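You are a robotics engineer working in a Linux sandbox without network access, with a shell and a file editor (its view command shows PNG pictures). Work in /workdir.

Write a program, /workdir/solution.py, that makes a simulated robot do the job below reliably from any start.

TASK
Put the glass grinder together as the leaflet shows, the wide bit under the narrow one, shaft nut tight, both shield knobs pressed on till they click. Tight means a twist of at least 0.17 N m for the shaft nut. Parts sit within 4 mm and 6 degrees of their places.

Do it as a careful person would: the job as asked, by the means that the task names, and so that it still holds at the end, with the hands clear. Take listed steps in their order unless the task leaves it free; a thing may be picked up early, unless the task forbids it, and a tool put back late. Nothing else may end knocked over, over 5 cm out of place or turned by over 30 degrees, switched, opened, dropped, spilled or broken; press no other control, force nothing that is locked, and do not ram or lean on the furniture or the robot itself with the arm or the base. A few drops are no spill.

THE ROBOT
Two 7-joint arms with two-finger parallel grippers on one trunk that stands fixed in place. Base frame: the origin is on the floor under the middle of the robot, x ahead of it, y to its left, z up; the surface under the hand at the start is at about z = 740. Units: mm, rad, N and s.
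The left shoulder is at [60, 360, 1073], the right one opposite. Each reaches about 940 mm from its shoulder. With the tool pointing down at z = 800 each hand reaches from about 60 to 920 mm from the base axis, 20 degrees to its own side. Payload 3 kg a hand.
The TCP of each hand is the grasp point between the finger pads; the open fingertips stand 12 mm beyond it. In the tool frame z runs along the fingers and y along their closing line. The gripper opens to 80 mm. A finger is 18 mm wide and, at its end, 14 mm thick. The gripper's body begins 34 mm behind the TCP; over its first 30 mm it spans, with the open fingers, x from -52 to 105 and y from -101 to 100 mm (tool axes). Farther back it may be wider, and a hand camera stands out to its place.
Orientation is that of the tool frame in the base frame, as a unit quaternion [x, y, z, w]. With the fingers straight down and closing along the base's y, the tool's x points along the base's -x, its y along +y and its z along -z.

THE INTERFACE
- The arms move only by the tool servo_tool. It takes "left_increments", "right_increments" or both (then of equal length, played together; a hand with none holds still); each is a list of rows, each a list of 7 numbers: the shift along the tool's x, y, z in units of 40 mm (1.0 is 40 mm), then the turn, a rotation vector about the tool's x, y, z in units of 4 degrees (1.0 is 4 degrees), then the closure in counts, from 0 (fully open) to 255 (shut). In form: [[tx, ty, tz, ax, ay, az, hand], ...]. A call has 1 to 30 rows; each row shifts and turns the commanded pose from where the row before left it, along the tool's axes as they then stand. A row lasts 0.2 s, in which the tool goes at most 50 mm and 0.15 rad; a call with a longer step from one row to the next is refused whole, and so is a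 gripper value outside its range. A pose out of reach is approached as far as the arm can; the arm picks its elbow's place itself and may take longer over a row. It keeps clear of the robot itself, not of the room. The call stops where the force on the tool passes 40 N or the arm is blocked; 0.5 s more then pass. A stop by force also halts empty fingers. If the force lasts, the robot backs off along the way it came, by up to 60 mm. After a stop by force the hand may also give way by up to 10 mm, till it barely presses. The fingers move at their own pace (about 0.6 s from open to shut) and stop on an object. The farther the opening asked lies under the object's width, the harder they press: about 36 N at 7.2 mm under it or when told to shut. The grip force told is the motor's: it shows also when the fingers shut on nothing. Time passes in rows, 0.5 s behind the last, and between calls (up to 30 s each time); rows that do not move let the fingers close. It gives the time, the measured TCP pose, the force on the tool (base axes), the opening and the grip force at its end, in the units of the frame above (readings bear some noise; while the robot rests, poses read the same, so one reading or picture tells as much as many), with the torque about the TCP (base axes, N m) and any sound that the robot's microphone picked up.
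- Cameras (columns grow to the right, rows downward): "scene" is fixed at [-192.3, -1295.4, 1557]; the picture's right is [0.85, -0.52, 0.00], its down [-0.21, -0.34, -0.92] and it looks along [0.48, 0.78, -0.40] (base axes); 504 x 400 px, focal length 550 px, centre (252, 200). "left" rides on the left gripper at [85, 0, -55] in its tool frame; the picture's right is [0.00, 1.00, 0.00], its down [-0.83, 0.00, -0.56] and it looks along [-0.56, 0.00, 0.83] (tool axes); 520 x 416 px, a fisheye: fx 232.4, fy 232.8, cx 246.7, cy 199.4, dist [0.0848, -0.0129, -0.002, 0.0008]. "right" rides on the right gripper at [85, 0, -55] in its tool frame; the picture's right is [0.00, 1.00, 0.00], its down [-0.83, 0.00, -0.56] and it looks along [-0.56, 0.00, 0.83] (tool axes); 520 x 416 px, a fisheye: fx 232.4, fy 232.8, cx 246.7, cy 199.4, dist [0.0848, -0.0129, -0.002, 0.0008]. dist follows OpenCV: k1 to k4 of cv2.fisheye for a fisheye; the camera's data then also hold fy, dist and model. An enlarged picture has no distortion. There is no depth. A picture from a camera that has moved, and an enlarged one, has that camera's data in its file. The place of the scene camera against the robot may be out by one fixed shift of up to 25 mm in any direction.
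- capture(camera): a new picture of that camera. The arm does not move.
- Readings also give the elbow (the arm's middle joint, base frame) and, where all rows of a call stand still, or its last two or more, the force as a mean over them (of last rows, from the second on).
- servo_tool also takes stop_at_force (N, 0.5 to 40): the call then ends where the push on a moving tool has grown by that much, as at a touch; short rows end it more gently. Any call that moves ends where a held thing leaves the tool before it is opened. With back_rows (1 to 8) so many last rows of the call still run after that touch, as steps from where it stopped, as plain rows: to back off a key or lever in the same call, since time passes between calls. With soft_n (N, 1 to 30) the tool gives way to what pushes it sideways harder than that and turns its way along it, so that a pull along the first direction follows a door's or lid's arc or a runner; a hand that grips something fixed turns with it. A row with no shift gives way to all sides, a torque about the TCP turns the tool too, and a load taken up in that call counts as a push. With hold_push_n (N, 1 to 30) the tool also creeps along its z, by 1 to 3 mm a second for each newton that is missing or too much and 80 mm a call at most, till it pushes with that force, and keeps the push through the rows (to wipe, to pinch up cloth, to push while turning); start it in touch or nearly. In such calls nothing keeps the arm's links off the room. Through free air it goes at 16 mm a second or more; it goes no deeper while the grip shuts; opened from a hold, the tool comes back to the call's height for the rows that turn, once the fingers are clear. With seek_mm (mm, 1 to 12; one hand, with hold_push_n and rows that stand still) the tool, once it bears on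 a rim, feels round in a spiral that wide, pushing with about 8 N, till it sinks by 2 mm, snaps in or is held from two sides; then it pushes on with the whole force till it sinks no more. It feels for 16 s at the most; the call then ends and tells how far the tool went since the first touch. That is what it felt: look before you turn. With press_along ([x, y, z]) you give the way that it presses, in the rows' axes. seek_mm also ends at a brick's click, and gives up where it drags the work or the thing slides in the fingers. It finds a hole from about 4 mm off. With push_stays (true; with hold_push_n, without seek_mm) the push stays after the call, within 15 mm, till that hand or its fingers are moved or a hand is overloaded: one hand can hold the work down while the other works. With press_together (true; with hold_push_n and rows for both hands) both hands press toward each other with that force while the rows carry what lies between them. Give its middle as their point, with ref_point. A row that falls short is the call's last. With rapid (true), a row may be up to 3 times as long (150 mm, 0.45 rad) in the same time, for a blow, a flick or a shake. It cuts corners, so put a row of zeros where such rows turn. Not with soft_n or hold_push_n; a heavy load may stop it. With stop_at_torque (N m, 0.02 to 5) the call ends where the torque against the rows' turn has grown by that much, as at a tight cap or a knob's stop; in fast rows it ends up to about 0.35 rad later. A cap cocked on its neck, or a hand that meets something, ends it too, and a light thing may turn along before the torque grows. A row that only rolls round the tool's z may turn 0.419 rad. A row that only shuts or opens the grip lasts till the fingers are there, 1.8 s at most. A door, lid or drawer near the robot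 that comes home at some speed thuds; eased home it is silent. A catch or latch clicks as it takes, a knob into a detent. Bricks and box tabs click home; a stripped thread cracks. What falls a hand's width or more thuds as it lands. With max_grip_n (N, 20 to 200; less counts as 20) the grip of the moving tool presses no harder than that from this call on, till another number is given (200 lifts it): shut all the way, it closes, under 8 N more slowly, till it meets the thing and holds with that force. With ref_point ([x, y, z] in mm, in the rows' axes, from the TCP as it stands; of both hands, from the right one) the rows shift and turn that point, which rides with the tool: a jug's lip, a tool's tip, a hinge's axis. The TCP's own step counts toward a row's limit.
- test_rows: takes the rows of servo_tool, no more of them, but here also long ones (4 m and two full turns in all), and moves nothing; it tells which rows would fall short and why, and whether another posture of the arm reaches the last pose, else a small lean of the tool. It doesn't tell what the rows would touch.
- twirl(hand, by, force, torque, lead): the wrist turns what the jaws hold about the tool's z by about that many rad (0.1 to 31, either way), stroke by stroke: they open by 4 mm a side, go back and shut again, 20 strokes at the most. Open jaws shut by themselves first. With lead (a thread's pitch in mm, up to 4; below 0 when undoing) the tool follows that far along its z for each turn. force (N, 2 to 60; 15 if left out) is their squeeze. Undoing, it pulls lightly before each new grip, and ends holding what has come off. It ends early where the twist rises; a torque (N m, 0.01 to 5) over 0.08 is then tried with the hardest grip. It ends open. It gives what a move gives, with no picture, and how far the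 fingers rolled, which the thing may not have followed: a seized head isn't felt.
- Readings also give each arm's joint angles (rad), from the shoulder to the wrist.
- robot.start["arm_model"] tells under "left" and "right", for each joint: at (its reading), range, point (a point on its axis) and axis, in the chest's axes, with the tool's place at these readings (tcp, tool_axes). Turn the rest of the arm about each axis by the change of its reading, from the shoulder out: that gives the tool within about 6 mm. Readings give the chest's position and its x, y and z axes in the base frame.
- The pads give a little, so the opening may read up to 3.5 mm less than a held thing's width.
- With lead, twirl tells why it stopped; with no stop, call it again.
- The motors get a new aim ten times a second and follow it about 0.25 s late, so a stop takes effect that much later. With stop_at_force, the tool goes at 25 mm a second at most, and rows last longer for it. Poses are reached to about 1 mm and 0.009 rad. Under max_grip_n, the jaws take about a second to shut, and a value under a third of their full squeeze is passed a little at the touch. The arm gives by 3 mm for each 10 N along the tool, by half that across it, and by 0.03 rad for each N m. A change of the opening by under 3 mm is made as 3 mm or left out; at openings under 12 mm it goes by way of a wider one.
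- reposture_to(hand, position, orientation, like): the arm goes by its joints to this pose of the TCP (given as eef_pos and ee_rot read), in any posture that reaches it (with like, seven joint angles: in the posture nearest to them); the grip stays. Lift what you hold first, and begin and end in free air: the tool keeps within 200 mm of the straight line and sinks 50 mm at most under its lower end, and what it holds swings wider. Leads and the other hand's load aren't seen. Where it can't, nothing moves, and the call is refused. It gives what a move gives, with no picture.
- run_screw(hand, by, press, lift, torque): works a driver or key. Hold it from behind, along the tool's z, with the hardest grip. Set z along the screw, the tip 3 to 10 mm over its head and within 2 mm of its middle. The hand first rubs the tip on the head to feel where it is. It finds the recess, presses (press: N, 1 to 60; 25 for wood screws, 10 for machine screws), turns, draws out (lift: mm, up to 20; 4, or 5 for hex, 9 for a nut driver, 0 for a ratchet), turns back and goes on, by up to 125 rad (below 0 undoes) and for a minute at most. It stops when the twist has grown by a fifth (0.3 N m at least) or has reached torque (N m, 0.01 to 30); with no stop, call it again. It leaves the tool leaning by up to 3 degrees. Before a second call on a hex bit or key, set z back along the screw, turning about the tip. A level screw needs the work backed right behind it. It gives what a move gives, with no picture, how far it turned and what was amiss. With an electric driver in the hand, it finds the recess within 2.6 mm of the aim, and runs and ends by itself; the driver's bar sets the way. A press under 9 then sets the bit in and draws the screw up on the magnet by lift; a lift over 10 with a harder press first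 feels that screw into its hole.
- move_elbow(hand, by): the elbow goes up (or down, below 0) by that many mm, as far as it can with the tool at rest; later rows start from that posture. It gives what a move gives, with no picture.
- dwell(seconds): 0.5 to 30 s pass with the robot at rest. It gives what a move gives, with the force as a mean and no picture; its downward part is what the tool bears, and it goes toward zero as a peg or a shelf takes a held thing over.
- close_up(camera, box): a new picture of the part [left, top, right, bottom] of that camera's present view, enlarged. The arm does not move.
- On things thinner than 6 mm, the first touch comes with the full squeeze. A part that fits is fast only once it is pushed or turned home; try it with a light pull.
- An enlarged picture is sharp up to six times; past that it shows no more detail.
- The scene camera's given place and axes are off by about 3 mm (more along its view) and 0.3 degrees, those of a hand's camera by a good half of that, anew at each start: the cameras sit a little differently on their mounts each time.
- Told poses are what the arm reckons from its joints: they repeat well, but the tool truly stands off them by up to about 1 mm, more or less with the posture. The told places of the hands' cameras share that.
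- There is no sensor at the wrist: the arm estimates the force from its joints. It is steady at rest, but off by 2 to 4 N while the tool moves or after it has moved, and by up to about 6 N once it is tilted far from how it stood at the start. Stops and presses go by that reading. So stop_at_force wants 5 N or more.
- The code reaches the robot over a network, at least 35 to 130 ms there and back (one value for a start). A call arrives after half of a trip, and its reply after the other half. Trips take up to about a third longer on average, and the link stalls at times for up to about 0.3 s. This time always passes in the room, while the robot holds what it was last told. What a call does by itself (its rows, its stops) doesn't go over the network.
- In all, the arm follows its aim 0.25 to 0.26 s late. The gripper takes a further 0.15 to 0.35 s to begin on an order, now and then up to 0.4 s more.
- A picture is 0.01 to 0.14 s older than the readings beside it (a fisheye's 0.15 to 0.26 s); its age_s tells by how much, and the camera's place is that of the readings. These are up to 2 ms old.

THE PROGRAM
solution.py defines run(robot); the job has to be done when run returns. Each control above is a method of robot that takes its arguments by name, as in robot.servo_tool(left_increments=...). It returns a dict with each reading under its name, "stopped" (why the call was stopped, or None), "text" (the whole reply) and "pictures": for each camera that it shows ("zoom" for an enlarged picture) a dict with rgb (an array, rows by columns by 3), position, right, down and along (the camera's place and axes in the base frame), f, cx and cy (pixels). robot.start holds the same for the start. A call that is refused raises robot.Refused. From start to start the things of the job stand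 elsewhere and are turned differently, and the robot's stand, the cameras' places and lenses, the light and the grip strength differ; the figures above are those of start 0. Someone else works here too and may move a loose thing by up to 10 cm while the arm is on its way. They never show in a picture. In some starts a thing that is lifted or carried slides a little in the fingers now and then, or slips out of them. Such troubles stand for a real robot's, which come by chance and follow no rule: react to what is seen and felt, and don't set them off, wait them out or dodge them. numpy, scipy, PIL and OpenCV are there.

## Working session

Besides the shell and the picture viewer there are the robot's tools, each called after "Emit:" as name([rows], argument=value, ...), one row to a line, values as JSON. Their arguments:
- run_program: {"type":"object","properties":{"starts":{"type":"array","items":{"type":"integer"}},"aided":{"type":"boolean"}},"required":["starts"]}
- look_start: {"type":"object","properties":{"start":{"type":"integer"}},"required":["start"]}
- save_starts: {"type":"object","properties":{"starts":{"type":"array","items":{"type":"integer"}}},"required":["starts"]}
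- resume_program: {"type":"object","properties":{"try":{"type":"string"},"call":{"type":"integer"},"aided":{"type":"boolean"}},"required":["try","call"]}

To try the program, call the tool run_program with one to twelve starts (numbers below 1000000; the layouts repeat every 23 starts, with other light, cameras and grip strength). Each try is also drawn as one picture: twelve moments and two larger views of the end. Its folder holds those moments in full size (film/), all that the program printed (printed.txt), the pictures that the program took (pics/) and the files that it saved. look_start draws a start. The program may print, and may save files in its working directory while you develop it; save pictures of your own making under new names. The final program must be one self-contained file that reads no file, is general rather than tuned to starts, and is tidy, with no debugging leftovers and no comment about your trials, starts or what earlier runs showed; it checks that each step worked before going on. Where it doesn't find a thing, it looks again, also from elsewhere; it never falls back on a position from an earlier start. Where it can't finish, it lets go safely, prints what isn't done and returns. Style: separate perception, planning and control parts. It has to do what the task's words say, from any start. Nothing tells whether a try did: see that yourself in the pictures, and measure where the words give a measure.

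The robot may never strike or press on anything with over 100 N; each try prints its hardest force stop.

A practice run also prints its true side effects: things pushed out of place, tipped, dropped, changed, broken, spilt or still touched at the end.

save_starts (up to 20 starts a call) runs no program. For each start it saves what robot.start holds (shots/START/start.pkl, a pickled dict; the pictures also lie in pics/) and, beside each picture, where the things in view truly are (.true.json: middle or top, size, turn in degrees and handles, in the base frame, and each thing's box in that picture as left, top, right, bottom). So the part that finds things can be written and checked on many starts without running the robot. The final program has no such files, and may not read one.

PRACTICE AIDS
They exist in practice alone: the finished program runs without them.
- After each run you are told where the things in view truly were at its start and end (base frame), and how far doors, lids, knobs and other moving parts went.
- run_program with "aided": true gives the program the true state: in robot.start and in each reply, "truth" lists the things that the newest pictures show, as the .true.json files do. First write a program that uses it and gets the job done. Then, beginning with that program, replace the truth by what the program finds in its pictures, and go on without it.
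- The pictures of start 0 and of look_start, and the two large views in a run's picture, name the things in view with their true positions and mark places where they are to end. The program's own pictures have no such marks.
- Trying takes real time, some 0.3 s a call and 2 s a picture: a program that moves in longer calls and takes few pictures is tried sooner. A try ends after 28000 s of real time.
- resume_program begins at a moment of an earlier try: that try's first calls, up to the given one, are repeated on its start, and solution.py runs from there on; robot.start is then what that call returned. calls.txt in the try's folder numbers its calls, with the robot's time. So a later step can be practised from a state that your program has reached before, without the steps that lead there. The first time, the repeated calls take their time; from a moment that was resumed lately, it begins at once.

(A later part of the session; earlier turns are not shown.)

```bash
cd /workdir && cat src/plan.py src/control.py
```

```text
from space import *

# ======================================================================
# PLANNING: grasps, and routes from where a part lies to its seat
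# ======================================================================

PAD = np.array([(x, 0, z) for x in np.arange(-8.5, 9) for z in np.arange(-5.5, 12)])
PAD_WEIGHTS = np.clip((9 - np.maximum(abs(PAD[:, 0]), abs(PAD[:, 2] - 3))) / 2.5, 0, 1)
LEAST_ROOM = 1.2


@dataclass(eq=False)
class Grasp:
    """A pose of the hand in a part's frame."""
    kind: Kind
    pose: np.ndarray
    pinch: Pinch
    cost: float = 0.0

    @property
    def width(self):
        return self.pinch.width

    @property
    def opening(self):
        return max(round(self.width + self.pinch.bulge) + 9, 13)

    def fits(self):
        """Does the hand, shut and open, touch the part with its pads alone?"""
        return all(clearance(hand_shape(opening), self.pose, self.kind.shape, SAME, 2.0) >= LEAST_ROOM
                   for opening in (round(self.width) + 4, self.opening))


@dataclass
class Stance:
    """An arm that holds a part somewhere."""
    arm: object
    grasp: Grasp
    tool: np.ndarray
    cost: float

    @property
    def part(self):
        return self.tool @ inverse(self.grasp.pose)


@dataclass
class Route:
    """A pick, and what follows it: the part is placed, or set down to rest, or given to the other hand."""
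    cost: float
    pick: Stance
    place: Stance = None
    rest: Stance = None
    give: Stance = None
    take: Stance = None


def way_out(tool):
    """The way along which open fingers come to a standing part and leave it: as steep as their pads allow."""
    closing = tool[:3, 1]
    return unit(Z - closing * closing[2]) if abs(closing[2]) < 0.7 else -tool[:3, 2]


def pinch_grasps(kind, pinch):
    """The grasps on one pair of faces, priced by how much of the pads bears and how far off centre."""
    half = np.maximum(pinch.half, 0.5)
    reaches = half + (1.5 if kind.is_round else 4, 6)
    ticks = [np.linspace(-reach, reach, 2 * min(math.ceil(reach / 1.5), 8) + 1) for reach in reaches]
    places = np.array([(u, 0, v) for u, v in itertools.product(*ticks)])
    centre = carry(inverse(pinch.pose), kind.shape.centre)
    rows = []
    for angle in range(0, 360, 15):
        tool = turn(Y, angle) @ shift(0, 0, -3)
        touch = (places[:, None] + carry(tool, PAD))[..., ::2]
        weights = np.clip(half + 0.5 - abs(touch), 0, 1).prod(2) * PAD_WEIGHTS
        bearing = weights.sum(1)
        middles = (touch * weights[..., None]).sum(1) / (bearing[:, None] + 1e-9)
        rows += [(moved(tool, place), *row) for place, *row in zip(places, bearing, middles - centre[::2])]
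    most = max(bearing for _, bearing, _ in rows)
    for tool, bearing, lever in rows:
        if bearing > 0.3 * most:
            aside = abs(tool[0, 3] + 3 * tool[0, 2]) / 8 if kind.is_round else 0
            cost = pinch.cost + 3 * (1 - bearing / most) ** 2 + (lever[0] / 55) ** 2 + abs(lever[1]) / 150 + aside
            yield Grasp(kind, pinch.pose @ tool, pinch, cost)
            yield Grasp(kind, pinch.pose @ tool @ ROUND_ABOUT, pinch, cost)


@functools.lru_cache(None)
def grasps_of(kind):
    """All grasps of a part that differ by more than its symmetries, the cheapest first."""
    found = {}
    for pinch in kind.pinches:
        for grasp in pinch_grasps(kind, pinch):
            twins = np.round((kind.symmetries @ grasp.pose)[:, :3].reshape(-1, 12) * 10 + 0.013).astype(int)
            found.setdefault(tuple(twins[np.lexsort(twins.T)[0]]), grasp)
    return sorted(found.values(), key=lambda grasp: grasp.cost)


class Station:
    """The ways in which an arm can hold a part that stands in one of some like poses, worked out as needed."""

    def __init__(self, arm, space, poses, grasps, shunned=()):
        self.arm, self.space, self.grasps = arm, space, grasps
        self.tools = poses[None] @ np.array([grasp.pose for grasp in grasps])[:, None]
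        lowest = (self.tools[..., 2, :3] @ hand_shape(13).corners.T).min(-1) + self.tools[..., 2, 3]
        self.costs = np.where(lowest > TABLE + LEAST_ROOM, reach_cost(arm, self.tools), np.inf)
        for tool in shunned:
            alike = (self.tools[..., :3, :3] * tool[:3, :3]).sum((2, 3)) > 2.85
            self.costs += 2.0 * (alike & (np.linalg.norm(self.tools[..., :3, 3] - tool[:3, 3], axis=2) < 15))
        self.bounds = self.costs.min(1)
        self.known = {}

    def best(self, k):
        """The cheapest stance for the k-th grasp, or None."""
        if k not in self.known:
            self.known[k] = self._work_out(k) if self.grasps[k].fits else None
        return self.known[k]

    def _work_out(self, k):
        grasp, hand, best = self.grasps[k], hand_shape(self.grasps[k].opening), None
        shut = hand_shape(round(grasp.width) - 3 * math.isfinite(grasp.kind.squeeze))
        near = np.flatnonzero(np.isfinite(self.costs[k]))
        if len(near) <= 4:
            near = [s for s in near if self.space.room(hand, self.tools[k, s], 2.0, LEAST_ROOM) >= LEAST_ROOM]
        if not len(near):
            return None
        tools = self.tools[k, near]
        postures, spare = self.arm.kinematics.solve(tools)
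        costs = self.costs[k, near] + joint_cost(spare) + 0.1 * abs(postures[:, 6] - self.arm.joints[6])
        for s in np.argsort(costs):
            if costs[s] >= (best.cost - 0.1 if best else np.inf):
                break
            room = self.space.room(hand, tools[s], 7.0, LEAST_ROOM)
            if room < LEAST_ROOM:
                continue
            above = min(self.space.room(hand, moved(tools[s], way_out(tools[s]) * rise), 14.0, LEAST_ROOM)
                        for rise in (12, 40))
            cost = costs[s] + (1 - room / 7) ** 2 + 2 * (1 - above / 14) ** 2
            if above >= LEAST_ROOM and cost < (best.cost if best else np.inf):
                if self.space.link_room(self.arm, postures[s]) > 5 and self.space.room(shut, tools[s], 1.0) > 0:
                    best = Stance(self.arm, grasp, tools[s], float(cost))
        return best


class Held:
    """Stands in for a station where the part is in a hand already."""

    def __init__(self, arm):
        self.arm, self.bounds = arm, np.zeros(1)
        self.grasps = [Grasp(arm.load.kind, inverse(arm.hold), arm.grasp.pinch)]
        self.grasps[0].fits = True

    def best(self, k):
        return Stance(self.arm, self.grasps[k], self.arm.pose, 0.0)


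def best_carry(start, end, limit=np.inf):
    """The cheapest grasp that serves at two stations: its cost and both stances, or None."""
    own = np.array([grasp.cost for grasp in start.grasps])
    bounds, best, found = own + start.bounds + end.bounds, None, 0
    for k in np.argsort(bounds):
        if bounds[k] >= limit or found == 25:
            break
        place = end.best(k)
        pick = place and own[k] + place.cost + start.bounds[k] < limit and start.best(k)
        if pick:
            found += 1
            if own[k] + pick.cost + place.cost < limit:
                limit = own[k] + pick.cost + place.cost
                best = (limit, pick, place)
    return best


def spread_out(station):
    """The numbers of a station's cheapest grasps, one for each turn and neighbourhood."""
    chosen = {}
    for k in np.argsort([grasp.cost for grasp in station.grasps] + station.bounds):
        pose = station.grasps[k].pose
        key = (*np.round(pose[:3, :3].ravel(), 2), *np.round((pose[:3, 3] + 3 * pose[:3, 2]) / 11))
        if station.bounds[k] < 3.5 and key not in chosen and station.grasps[k].fits:
            chosen[key] = k
    return np.array(list(chosen.values()), int)


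def find_meeting(giver, taker, giving, taking, space):
    """Where two hands can both hold a part, given their grasps: the cost and the part's pose, or None."""
    wrists = [carry(grasp.pose, (0, 0, -200)) for grasp in (giving, taking)]
    middle = (giving.pose[:3, 3] + taking.pose[:3, 3]) / 2
    across = unit(wrists[0] - wrists[1]) * giver.side
    ahead = unit(np.cross(across, np.cross(middle - sum(wrists) / 2, across)))
    own = inverse(frame(np.stack([np.cross(across, ahead), across, ahead], 1), middle))
    parts = np.array([shift(x, 0, z) @ turn(Z, yaw) @ turn(Y, 180 - pitch) @ own for (x, z), yaw, pitch
                      in itertools.product(((500, 980), (600, 1060)), (0, -25, 25), (-15, 10, 35, 60))])
    costs, postures = np.zeros(len(parts)), []
    for arm, grasp in ((giver, giving), (taker, taking)):
        joints, spare = arm.kinematics.solve(parts @ grasp.pose)
        costs += joint_cost(spare - 0.1) + 0.2 * reach_cost(arm, parts @ grasp.pose)
        postures.append(joints)
    for k in np.argsort(costs)[:np.isfinite(costs).sum()]:
        hands = [(hand_shape(grasp.opening), parts[k] @ grasp.pose) for grasp in (giving, taking)]
        other = Space(arm_bodies(giver, hands[0][1], postures[0][k], giving.opening))
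        if (all(space.room(*body, 30) >= 30 for body in (*hands, (giving.kind.shape, parts[k])))
                and other.link_room(taker, postures[1][k]) > 25):
            return costs[k], parts[k]
    return None


def hands_are_apart(giving, taking):
    """Can one hand come to a part, and the other leave it, along their fingers?"""
    return all(clearance(hand_shape(giving.opening), giving.pose @ shift(0, 0, -a),
                         hand_shape(taking.opening), taking.pose @ shift(0, 0, -b), 9.0) > 8.0
               for a, b in ((0, 0), (0, 25), (25, 0), (0, 60), (60, 0)))


def best_handover(start, end, space):
    """The cheapest route on which one hand picks a part and the other takes it from there, or None."""
    firsts, seconds = spread_out(start), spread_out(end)
    if not len(firsts) or not len(seconds):
        return None
    twins = start.grasps[0].kind.symmetries
    giving = np.array([start.grasps[k].pose for k in firsts])[:, None, None]
    taking = (twins[None] @ np.array([end.grasps[k].pose for k in seconds])[:, None])[None]
    own = [np.array([station.grasps[k].cost + station.bounds[k] for k in numbers])
           for station, numbers in ((start, firsts), (end, seconds))]
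    apart = [np.linalg.norm((giving - taking)[..., :3, :] @ (0, 0, depth, 1), axis=-1) for depth in (3, -50, -200)]
    costs = own[0][:, None, None] + own[1][:, None] + 2 * np.maximum(0, 1 - apart[2] / 330)
    costs = np.where((apart[0] > 27) & (apart[1] > 75) & (apart[2] > 250), costs, np.inf)
    for flat_index in np.argsort(costs, axis=None)[:min(6000, np.isfinite(costs).sum())]:
        i, j, s = np.unravel_index(flat_index, costs.shape)
        first, second = start.grasps[firsts[i]], end.grasps[seconds[j]]
        second = Grasp(second.kind, twins[s] @ second.pose, second.pinch)
        if start.best(firsts[i]) and end.best(seconds[j]) and hands_are_apart(first, second):
            meeting = find_meeting(start.arm, end.arm, first, second, space)
            if meeting:
                give, take = (Stance(arm, grasp, meeting[1] @ grasp.pose, 0.0)
                              for arm, grasp in ((start.arm, first), (end.arm, second)))
                return Route(costs[i, j, s] + meeting[0], start.best(firsts[i]), give=give, take=take)
    return None


def find_free_spot(arms, space):
    """A bare place on the table that both hands reach."""
    spots = np.array([(x, y, TABLE + 8) for x in range(380, 720, 15) for y in range(-220, 221, 15)], float)
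    standing = Space(body for body in space.bodies if body[0].radius < 1000)
    room = np.min([standing.distance(spots + Z * rise, 160.0) - rise / 3 for rise in (0, 60, 120)], axis=0)
    far = np.max([np.linalg.norm(spots[:, :2] - arm.kinematics.shoulder[:2], axis=1) for arm in arms], axis=0)
    return spots[np.argmax(np.minimum(room, 110) - np.maximum(far - 700, 0) - far / 20)] - Z * 8


def resting_poses(kind, lie, spot):
    """All poses in which a thing can rest at a spot in a given way."""
    yaws = [0] if kind.is_round and abs(lie[2, 2]) > 0.9 else range(0, 360, 15)
    twins = kind.symmetries[::len(kind.symmetries) // len(kind.twins) // 2] if kind.is_round and len(yaws) > 1 \
        else kind.symmetries
    return np.array([kind.resting(turn(Z, yaw) @ lie, *spot) @ twin for yaw in yaws for twin in twins])


def seat_station(arm, space, step, seat, grasps):
    station = Station(arm, space, seat @ step.kind.symmetries, grasps)
    if step.screwed:
        station.bounds[[abs(grasp.pose[2, 2]) < 0.995 or length(grasp.pose[:2, 3]) > 1.2 for grasp in grasps]] = np.inf
    return station


def plan_regrip(arms, step, seat, space):
    """The stance in which a hand can hold a part all the way down to its seat, or None."""
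    best = (np.inf, None)
    for arm in arms:
        station = seat_station(arm, space, step, seat, grasps_of(step.kind))
        best = best_carry(station, station, best[0]) or best
    return best[1]


def best_rest(starts, thing, space, spot, limit):
    """The cheapest route that sets a thing down at a spot, more upright than it was or else nearer; or None."""
    kind, best = thing.kind, None
    tilt = min(angle_between((thing.pose @ twin)[:3, 2], Z) for twin in kind.twins)
    most = tilt + (-20 if length((thing.centre - spot)[:2]) < 60 else 20)
    for lie in kind.lies:
        its_tilt = kind.gap(kind.about_centre(lie), SAME)[1]
        poses, detour = resting_poses(kind, lie, spot), 2.0 + its_tilt / 15
        for start in starts:
            if its_tilt < most or start.arm.load:
                found = best_carry(start, Station(start.arm, space, poses, start.grasps), limit - detour)
                if found:
                    limit = found[0] + detour
                    best = Route(limit, found[1], rest=found[2])
    return best


def plan_route(arms, thing, step, seat, space, shunned=()):
    """How to bring a thing, held or not, to its seat or nearer to it; None if no hand can do that."""
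    kind, seat = thing.kind, moved(seat, Z * step.short)
    starts = [Held(arm) for arm in arms if arm.load is thing]
    starts = starts or [Station(arm, space, thing.pose @ kind.symmetries, grasps_of(kind), shunned) for arm in arms]
    best = Route(np.inf, None)
    for start in starts:
        found = best_carry(start, seat_station(start.arm, space, step, seat, start.grasps), best.cost)
        best = Route(found[0], found[1], place=found[2]) if found else best
    if best.cost < (np.inf if isinstance(starts[0], Held) else 6.0):
        return best
    if kind.can_be_set_down:
        best = best_rest(starts, thing, space, find_free_spot(arms, space), best.cost) or best
    else:
        for start in starts:
            taker = arms[start.arm is arms[0]]
            route = best_handover(start, seat_station(taker, space, step, seat, grasps_of(kind)), space)
            best = route if route and route.cost + 2.0 < best.cost else best
    return best if best.pick else None
from plan import *

# ======================================================================
# CONTROL: one arm
# ======================================================================

WIDEST = 80.1
MOST_ROWS = 30
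SQUASH = 8.0


class Mishap(Exception):
    """Something did not go as planned; the step is to be tried anew."""


class Link:
    """The robot's interface and its newest readings."""

    def __init__(self, robot):
        self.robot, self.readings = robot, dict(robot.start)
        self.is_settled = True

    def call(self, name, **arguments):
        try:
            reply = getattr(self.robot, name)(**arguments)
        except self.robot.Refused as refusal:
            raise Mishap(f"{name} was refused: {refusal}")
        self.readings.update(reply)
        self.is_settled = name in ("dwell", "close_up")
        return reply

    def settle(self):
        if not self.is_settled:
            self.call("dwell", seconds=0.5)


def eased(start, leg):
    """The same way from a start pose, begun and ended gently."""
    poses, rows = [start, *leg], np.arange(len(leg) + 2)
    speeds = np.minimum(np.minimum(rows + 1, len(rows) - rows), 3)
    marks = np.cumsum(speeds) / speeds.sum() * len(leg) - 1e-9
    return [between(poses[int(mark)], poses[int(mark) + 1], mark % 1) for mark in marks]


class Arm:
    """An arm with its hand and its camera. load is the thing it holds, hold that thing's pose in the tool's frame."""

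    def __init__(self, link, name, side):
        self.link, self.name, self.side = link, name, side
        self.kinematics = Kinematics(link.readings, name)
        self.camera = Camera(link.readings["pictures"][name])
        self.closure = 0.0
        self.load = self.hold = self.grasp = None

    def reading(self, name):
        return np.array(self.link.readings[f"{self.name}_{name}"], float)

    @property
    def pose(self):
        return frame(Rotation.from_quat(self.reading("ee_rot")).as_matrix(), self.reading("eef_pos"))

    @property
    def joints(self):
        return self.reading("joint angles")

    @property
    def opening(self):
        return float(self.reading("grip_width"))

    def bearing(self, pose):
        """The hand's pose that gives its load a pose."""
        return pose @ inverse(self.hold)

    def act(self, name, **arguments):
        reply = self.link.call(name, **arguments)
        if self.load:
            self.load.pose = self.pose @ self.hold
        return reply

    def servo(self, poses, **options):
        """One row to each pose."""
        rows, last = [], self.pose
        for pose in poses:
            step, last = inverse(last) @ pose, pose
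            rows.append([*map(float, step[:3, 3] / 40), *map(float, np.degrees(rotvec(step[:3, :3])) / 4), self.closure])
        return self.act("servo_tool", **{f"{self.name}_increments": rows}, **options)

    def unwind(self):
        """Brings an elbow that has strayed back over the shoulder; the hand stays where it is."""
        (upright,), (spare,) = self.kinematics.solve([self.pose])
        strayed, pose = self.joints, self.pose
        count = math.floor(abs(strayed[2]) / 0.3) if spare > 0.1 else 0
        for joints in np.linspace(strayed, upright, count + 1)[1:]:
            with contextlib.suppress(Mishap):
                self.act("reposture_to", hand=self.name, position=pose[:3, 3].tolist(), like=joints.tolist(),
                         orientation=Rotation.from_matrix(pose[:3, :3]).as_quat().tolist())

    def follow(self, legs):
        """Goes along legs of poses through free air."""
        calls, last = [[]], self.pose
        for leg in legs:
            if not leg or len(leg) == 1 and max(gap(last, leg[0])) < 0.05:
                continue
            for part in np.array_split(leg, math.ceil(len(leg) / (MOST_ROWS - 2))):
                poses, last = eased(last, part), part[-1]
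                calls += [[]] if len(calls[-1]) + len(poses) > MOST_ROWS else []
                calls[-1] += poses
        for poses in filter(None, calls):
            stopped = self.servo(poses)["stopped"]
            distance, angle = gap(self.pose, poses[-1])
            if stopped or distance > 12 or angle > 5:
                raise Mishap(f"the {self.name} arm did not get through: {stopped or 'out of reach'}")

    def slide(self, target, step=20.0):
        self.follow([straight(self.pose, target, step)])

    def aim(self, target):
        """Goes to a pose close by, and works off what the joints' friction leaves."""
        self.slide(target, 8.0)
        for _ in range(3):
            self.link.settle()
            distance, angle = gap(self.pose, target)
            if distance < 0.45 and angle < 0.35:
                break
            self.servo([between(self.pose, target, 0.6)])

    def feel(self, target, force, step):
        """Goes straight to a target in rows of step mm unless something resists; tells whether it did."""
        poses = straight(self.pose, target, step, 2.0)
        for first in range(0, len(poses), MOST_ROWS):
            if self.servo(poses[first:first + MOST_ROWS], stop_at_force=force)["stopped"]:
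                return True
        return False

    def press(self, force, within):
        """Feels for the way in, straight down and within some mm, and then pushes with a force; returns the reply."""
        return self.servo([self.pose] * 2, hold_push_n=force, seek_mm=within, press_along=(-self.pose[2, :3]).tolist())

    def set_opening(self, opening, **options):
        self.closure = float(np.clip(255 * (1 - opening / WIDEST), 0, 255))
        self.servo([self.pose], **options)

    def grip(self, thing, grasp, hold):
        """Shuts the fingers on a thing, which then has the given pose in the tool's frame."""
        self.set_opening(max(grasp.width - thing.kind.squeeze, 0))
        self.load, self.grasp, self.hold = thing, grasp, hold
        self.check_grip()

    def check_grip(self):
        if not -SQUASH < self.opening - self.grasp.width < 2.0 or self.opening < 0.4:
            thing, thing.is_lost = self.load, True
            self.release()
            raise Mishap(f"the {thing.kind.name} is not in the fingers")

    def release(self):
        self.load = None
        self.set_opening(self.grasp.opening)

    def picture(self, box):
        self.link.settle()
        picture = self.link.call("close_up", camera=self.name, box=box)["pictures"]["zoom"]
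        return View(picture, self.reading("eef_pos"), self.opening, self.camera)

    def views(self, points):
        """Enlarged pictures that show some points."""
        self.link.settle()
        return [self.picture(box) for box in self.camera.boxes(self.pose, points)]
```

```bash
cd /workdir && cat src/scout.py src/handle.py src/job.py
```

```text
from control import *

# ======================================================================
# CONTROL: getting about, and looking for things
# ======================================================================

OVERVIEW_HEIGHT = 1085.0
OVERVIEW_BOX = [115, 5, 379, 269]
# Places and yaws from which the hands see the whole table between them, in the order of a tour.
OVERVIEWS = {"right": [(465, -330, 0), (465, -100, 0), (625, 20, 0), (625, -210, 0), (765, -330, 0), (750, -100, 0),
                       (750, -100, 180), (765, -330, 180), (600, -400, 90)],
             "left": [(465, 380, 0), (465, 130, 0), (625, 250, 0), (640, 520, 50), (720, 520, 10), (765, 380, 0),
                      (750, 130, 0), (750, 130, -180), (765, 380, -180)]}
LOOSE_KINDS = [TRAY, SHIELD, GRID, GRID, FENCE, SEAL, FILLER, SPONGE, WIDE_BIT, NARROW_BIT, NUT, KNOB, KNOB]


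class Scout:
    """Moves the hands among the things, and keeps track of where these are."""

    def __init__(self, robot):
        self.link = Link(robot)
        self.arms = [Arm(self.link, "left", 1), Arm(self.link, "right", -1)]
        self.scene = Scene()

    def other(self, arm):
        return self.arms[arm is self.arms[0]]

    def obstacles(self, *left_out):
        held = [arm.load for arm in self.arms]
        return self.scene.fixtures + self.scene.bodies(*left_out, *held)

    def travel(self, arm, target, *left_out):
        other = self.other(arm)
        bodies = self.obstacles(*left_out) + arm_bodies(other, other.pose, other.joints, other.opening)
        bodies += [other.load.body] if other.load else []
        path = find_path(arm, target, Space(bodies))
        if path is None:
            raise Mishap(f"the {arm.name} arm finds no way")
        over, down = path
        arm.follow(over)
        if sum(map(len, over)) > 3:
            arm.unwind()
        arm.follow([down])

    def park(self, arm):
        if gap(arm.pose, parking_pose(arm))[0] > 20:
            self.travel(arm, parking_pose(arm))

    def go(self, arm, target, *left_out):
        """Takes a hand to a pose, with the other one out of the way."""
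        self.park(self.other(arm))
        self.travel(arm, target, *left_out)

    def overview(self, near=None, within=np.inf):
        """Wide pictures of the table, or of its part around a point."""
        views = []
        for arm in self.arms[::-1]:
            for x, y, yaw in OVERVIEWS[arm.name]:
                if near is None or length(near[:2] - (x, y) - 40 * turn(Z, yaw)[:2, 0]) < within:
                    self.go(arm, tool_pose((x, y, OVERVIEW_HEIGHT), yaw))
                    views.append(arm.picture(OVERVIEW_BOX))
        return views

    def look_at(self, centre, radius, count, *left_out, earlier=(), arms=None):
        """Close pictures of a ball from so many sides."""
        views, eyes, stands = [], [view.eye for view in earlier], 0
        while stands < count and len(eyes) < len(earlier) + count + 2:
            arm, tool = find_viewpoint(arms or self.arms, centre, radius, Space(self.obstacles()),
                                       self.scene.bodies(*left_out), eyes)
            if arm is None:
                break
            eyes.append(carry(tool, arm.camera.mount[:3, 3]))
            with contextlib.suppress(Mishap):
                self.go(arm, tool)
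                views += arm.views(centre + ring(8) * radius)
                stands += 1
        if not views:
            raise Mishap("no hand can get a look there")
        return views

    def examine(self, kind, centre, within):
        """Looks closely for a thing within some distance of a point, and adds it to the scene if it is there."""
        radius = 1.15 * kind.shape.radius + within
        views = self.look_at(centre, radius, 2)
        pose, score = find_lying(self.scene, kind, centre, within, views)
        if 0.25 < score < SURE:
            views += self.look_at(carry(pose, kind.shape.centre), radius, 1, earlier=views)
            pose, score = max(find_lying(self.scene, kind, centre, within, views),
                              find_tumbled(self.scene, kind, pose, views), key=lambda found: found[1])
        return Thing(kind, pose, views), score * (not collides(self.scene, kind, pose))

    def find(self, kind, views, floors):
        """Adds a thing to the scene that wide pictures hint at and close ones bear out; None if there is none."""
        rise = min(np.ptp(kind.shape.bounds, axis=0)) * (0.2 if kind.bears else 0.5)
        best, best_score = None, LIKELY
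        for pose, _ in itertools.islice(find_candidates(self.scene, kind, views, rise, floors), 4):
            thing, score = self.examine(kind, carry(pose, kind.shape.centre), 10)
            if score > best_score:
                best, best_score = thing, score
            if best_score > SURE:
                break
        if best:
            self.scene.things.append(best)
        return best

    def find_fixture(self, kind, views, rise):
        """The pose of one of the large things that the others stand around or in."""
        pose, score = next(find_candidates(self.scene, kind, views, rise), (None, 0.0))
        if score < 0.2:
            raise Mishap(f"the {kind.name} is not to be seen")
        return pose

    def find_holder(self, holder, colour, rise, views):
        """Adds a holder to the scene, and what stands in it; returns them all."""
        pose = levelled(self.find_fixture(loaded(holder, colour), views, rise), TABLE)
        return [self.scene.add(holder, pose)] + [self.scene.add(kind, pose @ shift(*at)) for kind, at in LOADS[holder]]

    def measure_loads(self, members, views):
        """Fits a holder to close pictures, and then each of the things that stand in it."""
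        holder, *loads = members
        for thing, (_, at) in zip(loads, LOADS[holder.kind]):
            thing.pose = holder.pose @ shift(*at)
        pose, _ = search(loaded(holder.kind, "wood"), [holder.pose @ turn(Z, yaw) for yaw in (0, -2, 2, -4, 4)],
                         patch(8, 1.5, X, Y), views, self.scene.bodies(*members), 1.5, LEVEL, 3)
        refit_group(self.scene, members, views, pose, LEVEL)
        for thing in loads:
            trust = belief((3, 1.5, 0.7), (2, 0.5, 1), thing.pose[:3, :3], -thing.kind.shape.centre)
            thing.pose, _ = refit(thing.kind, thing.pose, views, self.scene.bodies(thing), trust)

    def find_again(self, thing):
        """Looks for a lost thing, first where it was last and then all over the table."""
        scene = self.scene
        for within in (230, np.inf):
            views = self.overview(thing.centre, within)
            floors = [other for other in scene.things if other.kind.bears and other is not thing]
            scene.things.remove(thing)
            found = views and self.find(thing.kind, views, floors)
            if found:
                return
            scene.things.append(thing)
        raise Mishap(f"the {thing.kind.name} is nowhere to be seen")

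    def survey(self):
        """Finds the table's bounds and the whole kit, and the cameras' true places on the hands."""
        scene, views = self.scene, self.overview()
        for arm in self.arms:
            arm.camera.balance([view for view in views if view.camera is arm.camera])
        find_walls(scene, views)
        scene.fixtures.append(leaflet_stand(scene.add(LEAFLET, self.find_fixture(LEAFLET, views, 130))))
        housing = scene.add(HOUSING, self.find_fixture(HOUSING, views, DECK))
        board, rack = (self.find_holder(*holder, views) for holder in ((BOARD, "wood", 14), (RACK, "yellow", 50)))
        for arm, thing in zip(self.arms, (housing, board[0])):
            thing.pose = levelled(thing.pose, TABLE)
            thing.views = self.look_at(thing.centre, 0.9 * thing.kind.shape.radius, 5, thing, arms=[arm])
            calibrate(arm.camera, thing, thing.views, scene.bodies(thing))
        self.measure_loads(board, board[0].views)
        self.measure_loads(rack, self.look_at(rack[0].centre + 30 * Z, 100, 3, *rack))
        for kind in LOOSE_KINDS:
            self.find(kind, views, board[:1] if kind.shape.radius < 60 else ())
from scout import *

# ======================================================================
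# CONTROL: picking up, setting down and handing over
# ======================================================================

TOUCH = 7.0
STAND_OFF = 50.0


class Handler(Scout):
    """Takes parts up and passes them on, and checks each move by sight and by feel."""

    def fetch(self, thing, stance):
        """Picks a thing up and lifts it clear."""
        self.take_hold(thing, stance)
        self.lift(stance.arm)

    def take_hold(self, thing, stance):
        arm, grasp, kind = stance.arm, stance.grasp, thing.kind
        own, out = inverse(thing.pose) @ stance.tool, way_out(stance.tool)
        self.go(arm, withdrawn(arm, stance.tool, out * STAND_OFF))
        arm.set_opening(grasp.opening)
        self.confirm(thing, arm.views(carry(thing.pose, kind.shape.corners)))
        tool = thing.pose @ own
        arm.slide(moved(tool, out * 25))
        if arm.feel(tool, TOUCH, 4.0):
            raise Mishap(f"the fingers met something on their way to the {kind.name}")
        arm.aim(tool)
        arm.grip(thing, grasp, inverse(own))

    def confirm(self, thing, views):
        """Fits a standing thing's pose anew; it counts as lost if it is not there any more."""
        pose, score = refit(thing.kind, thing.pose, views, self.scene.bodies(thing), belief((2, 2, 0.7), (0.4, 0.4, 3)))
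        if score < DOUBTFUL or thing.kind.gap(pose, thing.pose)[0] > 4:
            thing.is_lost = True
            raise Mishap(f"the {thing.kind.name} is not where it was")
        thing.pose = pose

    def lift(self, arm):
        if arm.feel(withdrawn(arm, arm.pose, Z * 22), 15.0, 5.0):
            raise Mishap(f"the {arm.load.kind.name} is caught")
        arm.slide(withdrawn(arm, arm.pose, Z * 25))
        self.check_hold(arm)

    def check_hold(self, arm, views=None):
        """Measures how the load sits in the fingers, and whether it is there at all."""
        arm.check_grip()
        thing, kind = arm.load, arm.load.kind
        views = views or arm.views(carry(thing.pose, kind.shape.corners))
        pose, score = find_held(kind, views[0].tool, arm.hold, views, self.scene.bodies(thing))
        arm.hold, thing.pose = inverse(views[0].tool) @ pose, pose
        return score

    def lower(self, arm, pose):
        """Lets the load down to a pose; tells how far above it the load met something."""
        tool = arm.bearing(pose)
        if arm.pose[2, 3] > tool[2, 3] + 14 and arm.feel(moved(tool, Z * 10), TOUCH, 4.0):
            return arm.pose[2, 3] - tool[2, 3]
        arm.feel(moved(tool, -Z * 1.5), TOUCH, 1.5)
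        return arm.pose[2, 3] - tool[2, 3]

    def let_go(self, arm):
        """Opens the fingers and draws them clear."""
        arm.release()
        out = way_out(arm.pose)
        arm.slide(withdrawn(arm, arm.pose, out * STAND_OFF), 10.0)

    def set_down(self, arm, stance):
        thing, pose = arm.load, stance.part
        self.go(arm, arm.bearing(moved(pose, Z * 35)))
        self.check_hold(arm)
        arm.aim(arm.bearing(moved(pose, Z * 8)))
        self.lower(arm, pose)
        self.let_go(arm)
        thing.pose = pose

    def hand_over(self, give, take):
        """Passes the load of one hand to the other."""
        giver, taker, thing = give.arm, take.arm, give.arm.load
        self.go(giver, give.tool)
        self.check_hold(giver)
        own = take.grasp.pose
        self.travel(taker, thing.pose @ own @ shift(0, 0, -65))
        taker.set_opening(take.grasp.opening + 6)
        views = taker.views(carry(thing.pose, thing.kind.shape.corners))
        blockers = [*self.scene.bodies(thing), (hand_shape(round(giver.opening)), giver.pose)]
        pose, _ = refit(thing.kind, thing.pose, views, blockers, belief((1.5, 1.5, 1.5), (0.7, 0.7, 0.7)))
        taker.slide(pose @ own @ shift(0, 0, -30))
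        if taker.feel(pose @ own, TOUCH, 4.0):
            raise Mishap(f"the hands met over the {thing.kind.name}")
        taker.aim(pose @ own)
        taker.grip(thing, take.grasp, inverse(own))
        giver.release()
        giver.slide(giver.pose @ shift(0, 0, -65), 10.0)
        self.check_hold(taker)
from handle import *

# ======================================================================
# CONTROL: the job, step by step
# ======================================================================

TRIES = 3
LIGHT_PUSH = 15.0
TWIST = 0.25
PITCH = 1.25


class Job(Handler):
    """Puts the grinder together."""

    def __init__(self, robot):
        super().__init__(robot)
        self.steps, self.placed = leaflet_steps(), {}

    @property
    def housing(self):
        return self.scene.of_kind(HOUSING)[0]

    def seat_of(self, step):
        """Where a step's part belongs, going by the housing and by the parts that take it."""
        home = self.housing.pose
        if not step.mates:
            return home @ step.seat
        planned = np.array([(*place, step.seat[2, 3] + step.entry) for _, place in step.mates])
        actual = np.array([carry(inverse(home) @ self.placed[mate].pose @ inverse(mate.seat), point)
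                           for (mate, _), point in zip(step.mates, planned)])
        swing = heading(actual[-1] - actual[0]) - heading(planned[-1] - planned[0])
        return home @ shift(*actual.mean(0)[:2]) @ turn(Z, swing) @ shift(*-planned.mean(0)[:2]) @ step.seat

    def above(self, step, height):
        return moved(self.seat_of(step), Z * height)

    def offset(self, step, pose):
        """How far a pose of a step's part is beside its seat, above it, and turned against it."""
        seat = self.seat_of(step)
        way = carry(pose, step.kind.shape.centre) - carry(seat, step.kind.shape.centre)
        return length(way[:2]), way[2], step.kind.gap(pose, seat)[1]

    def refit_assembly(self, views, start, trust):
        """Fits the housing, with all that is on it, to pictures; tells how well they agree."""
        refit_group(self.scene, [self.housing, *self.placed.values()], views, start, trust)
        return agreement(HOUSING, self.housing.pose, views, self.scene.bodies(self.housing))

    def route_for(self, step, thing):
        return plan_route(self.arms, thing, step, self.seat_of(step), Space(self.obstacles(thing)), self.shunned)

    def take_up(self, step):
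        """Gets a step's part into a hand that can seat it; returns the stance in which it can."""
        for _ in range(8):
            things = [arm.load for arm in self.arms if arm.load]
            for thing in self.scene.of_kind(step.kind):
                if thing.is_lost:
                    self.find_again(thing)
            things = things or [thing for thing in self.scene.of_kind(step.kind) if thing not in self.placed.values()]
            routes = [(route, thing) for thing in things if (route := self.route_for(step, thing))]
            if not routes:
                raise Mishap(f"no hand can bring the {step.name} to its seat")
            route, thing = min(routes, key=lambda pair: pair[0].cost)
            if route.pick.arm.load is None:
                self.fetch(thing, route.pick)
            elif route.place:
                return route.place
            elif route.rest:
                self.set_down(route.pick.arm, route.rest)
            else:
                self.hand_over(route.give, route.take)
        raise Mishap(f"the {step.name} does not come to lie as needed")

    def line_up(self, stance, step):
        """Brings a hand's load right over its seat, going by sight."""
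        arm, shape, space = stance.arm, step.kind.shape, Space(self.obstacles())
        arm.hold = inverse(stance.tool) @ self.above(step, step.short)
        height = next(height for height in itertools.count(step.entry + 30, 10)
                      if space.room(shape, self.above(step, height), 10) >= 10)
        self.go(arm, arm.bearing(self.above(step, height)))
        views = arm.views(carry(self.housing.pose, HOUSING.shape.corners))
        self.refit_assembly(views, levelled(self.housing.pose, TABLE), belief((2, 2, 1), (0.3, 0.3, 0.5)))
        self.check_hold(arm)
        arm.slide(arm.bearing(self.above(step, height)))
        if arm.feel(arm.bearing(self.above(step, step.entry + 5)), TOUCH, 5.0):
            raise Mishap(f"the {step.name} met something on its way down")
        views = arm.views(np.vstack([carry(pose, shape.corners) for pose in (self.above(step, step.entry - 10), arm.load.pose)]))
        self.refit_assembly(views, self.housing.pose, belief((0.7, 0.7, 0.25), (0.1, 0.1, 0.2)))
        self.check_hold(arm, views)
        arm.aim(arm.bearing(self.above(step, step.entry + 2.5)))

    def insert(self, arm, step, short):
        """Lets the load down till it is short mm above its seat; where it catches, feels for the way and pushes."""
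        if step.push > LIGHT_PUSH:
            arm.set_opening(0)
        left = self.lower(arm, self.above(step, short))
        for _ in range(4):
            if left < 1.5:
                break
            arm.press(step.push, 3)
            before, left = left, self.offset(step, arm.load.pose)[1] - short
            if before - left < 1.5:
                break

    def screw_down(self, arm, step):
        self.lower(arm, self.above(step, step.entry - 4))
        for _ in range(4):
            reply = arm.act("twirl", hand=arm.name, by=31, force=15, torque=TWIST, lead=PITCH)
            if reply["stopped"]:
                break

    def drive(self, arm, step, short):
        """Puts the load, which is lined up, into its seat and lets it go."""
        thing = arm.load
        if step.screwed:
            self.screw_down(arm, step)
        else:
            self.insert(arm, step, short)
        beside, height, _ = self.offset(step, thing.pose)
        if beside > 4 or height > step.entry - 2:
            raise Mishap(f"the {step.name} does not go into its seat")
        self.placed[step] = thing
        self.let_go(arm)
        return arm

    def drive_on(self, step):
        """Takes a new hold of a part that stands proud of its seat, and drives it on."""
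        thing = self.placed[step]
        stance = plan_regrip(self.arms, step, self.seat_of(step), Space(self.obstacles(thing)))
        if stance is None:
            raise Mishap(f"no hand can get at the {step.name}")
        height = self.offset(step, thing.pose)[1]
        thing.pose = self.above(step, height)
        stance.tool = moved(stance.tool, Z * height)
        self.take_hold(thing, stance)
        del self.placed[step]
        return self.drive(stance.arm, step, 0.0)

    def inspect(self, arm, step):
        """Looks at a part that has just been let go; tells whether it sits in its seat."""
        thing = self.placed[step]
        views = arm.views(carry(thing.pose, thing.kind.shape.corners))
        pose, score = refit(thing.kind, thing.pose, views, self.scene.bodies(thing), belief((1, 1, 1), (1, 1, 1)))
        beside, height, angle = self.offset(step, pose)
        thing.pose = pose
        return height < 3

    def recover(self):
        for arm in self.arms:
            if arm.pose[2, 3] < 1000:
                arm.servo(straight(arm.pose, withdrawn(arm, arm.pose, Z * 40), 5.0), stop_at_force=20)

    def do(self, step):
        """Does one step, over again if need be; tells whether it is done."""
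        self.shunned = []
        for _ in range(TRIES):
            try:
                if step in self.placed:
                    arm = self.drive_on(step)
                else:
                    stance = self.take_up(step)
                    self.line_up(stance, step)
                    arm = self.drive(stance.arm, step, step.short)
                if self.inspect(arm, step):
                    return True
            except Mishap as mishap:
                print(f"{step.name}: {mishap}")
                self.recover()
        return False

    def assemble(self):
        for step in self.steps:
            if step not in self.placed and not self.do(step):
                break
        for arm in self.arms:
            self.park(arm)
```

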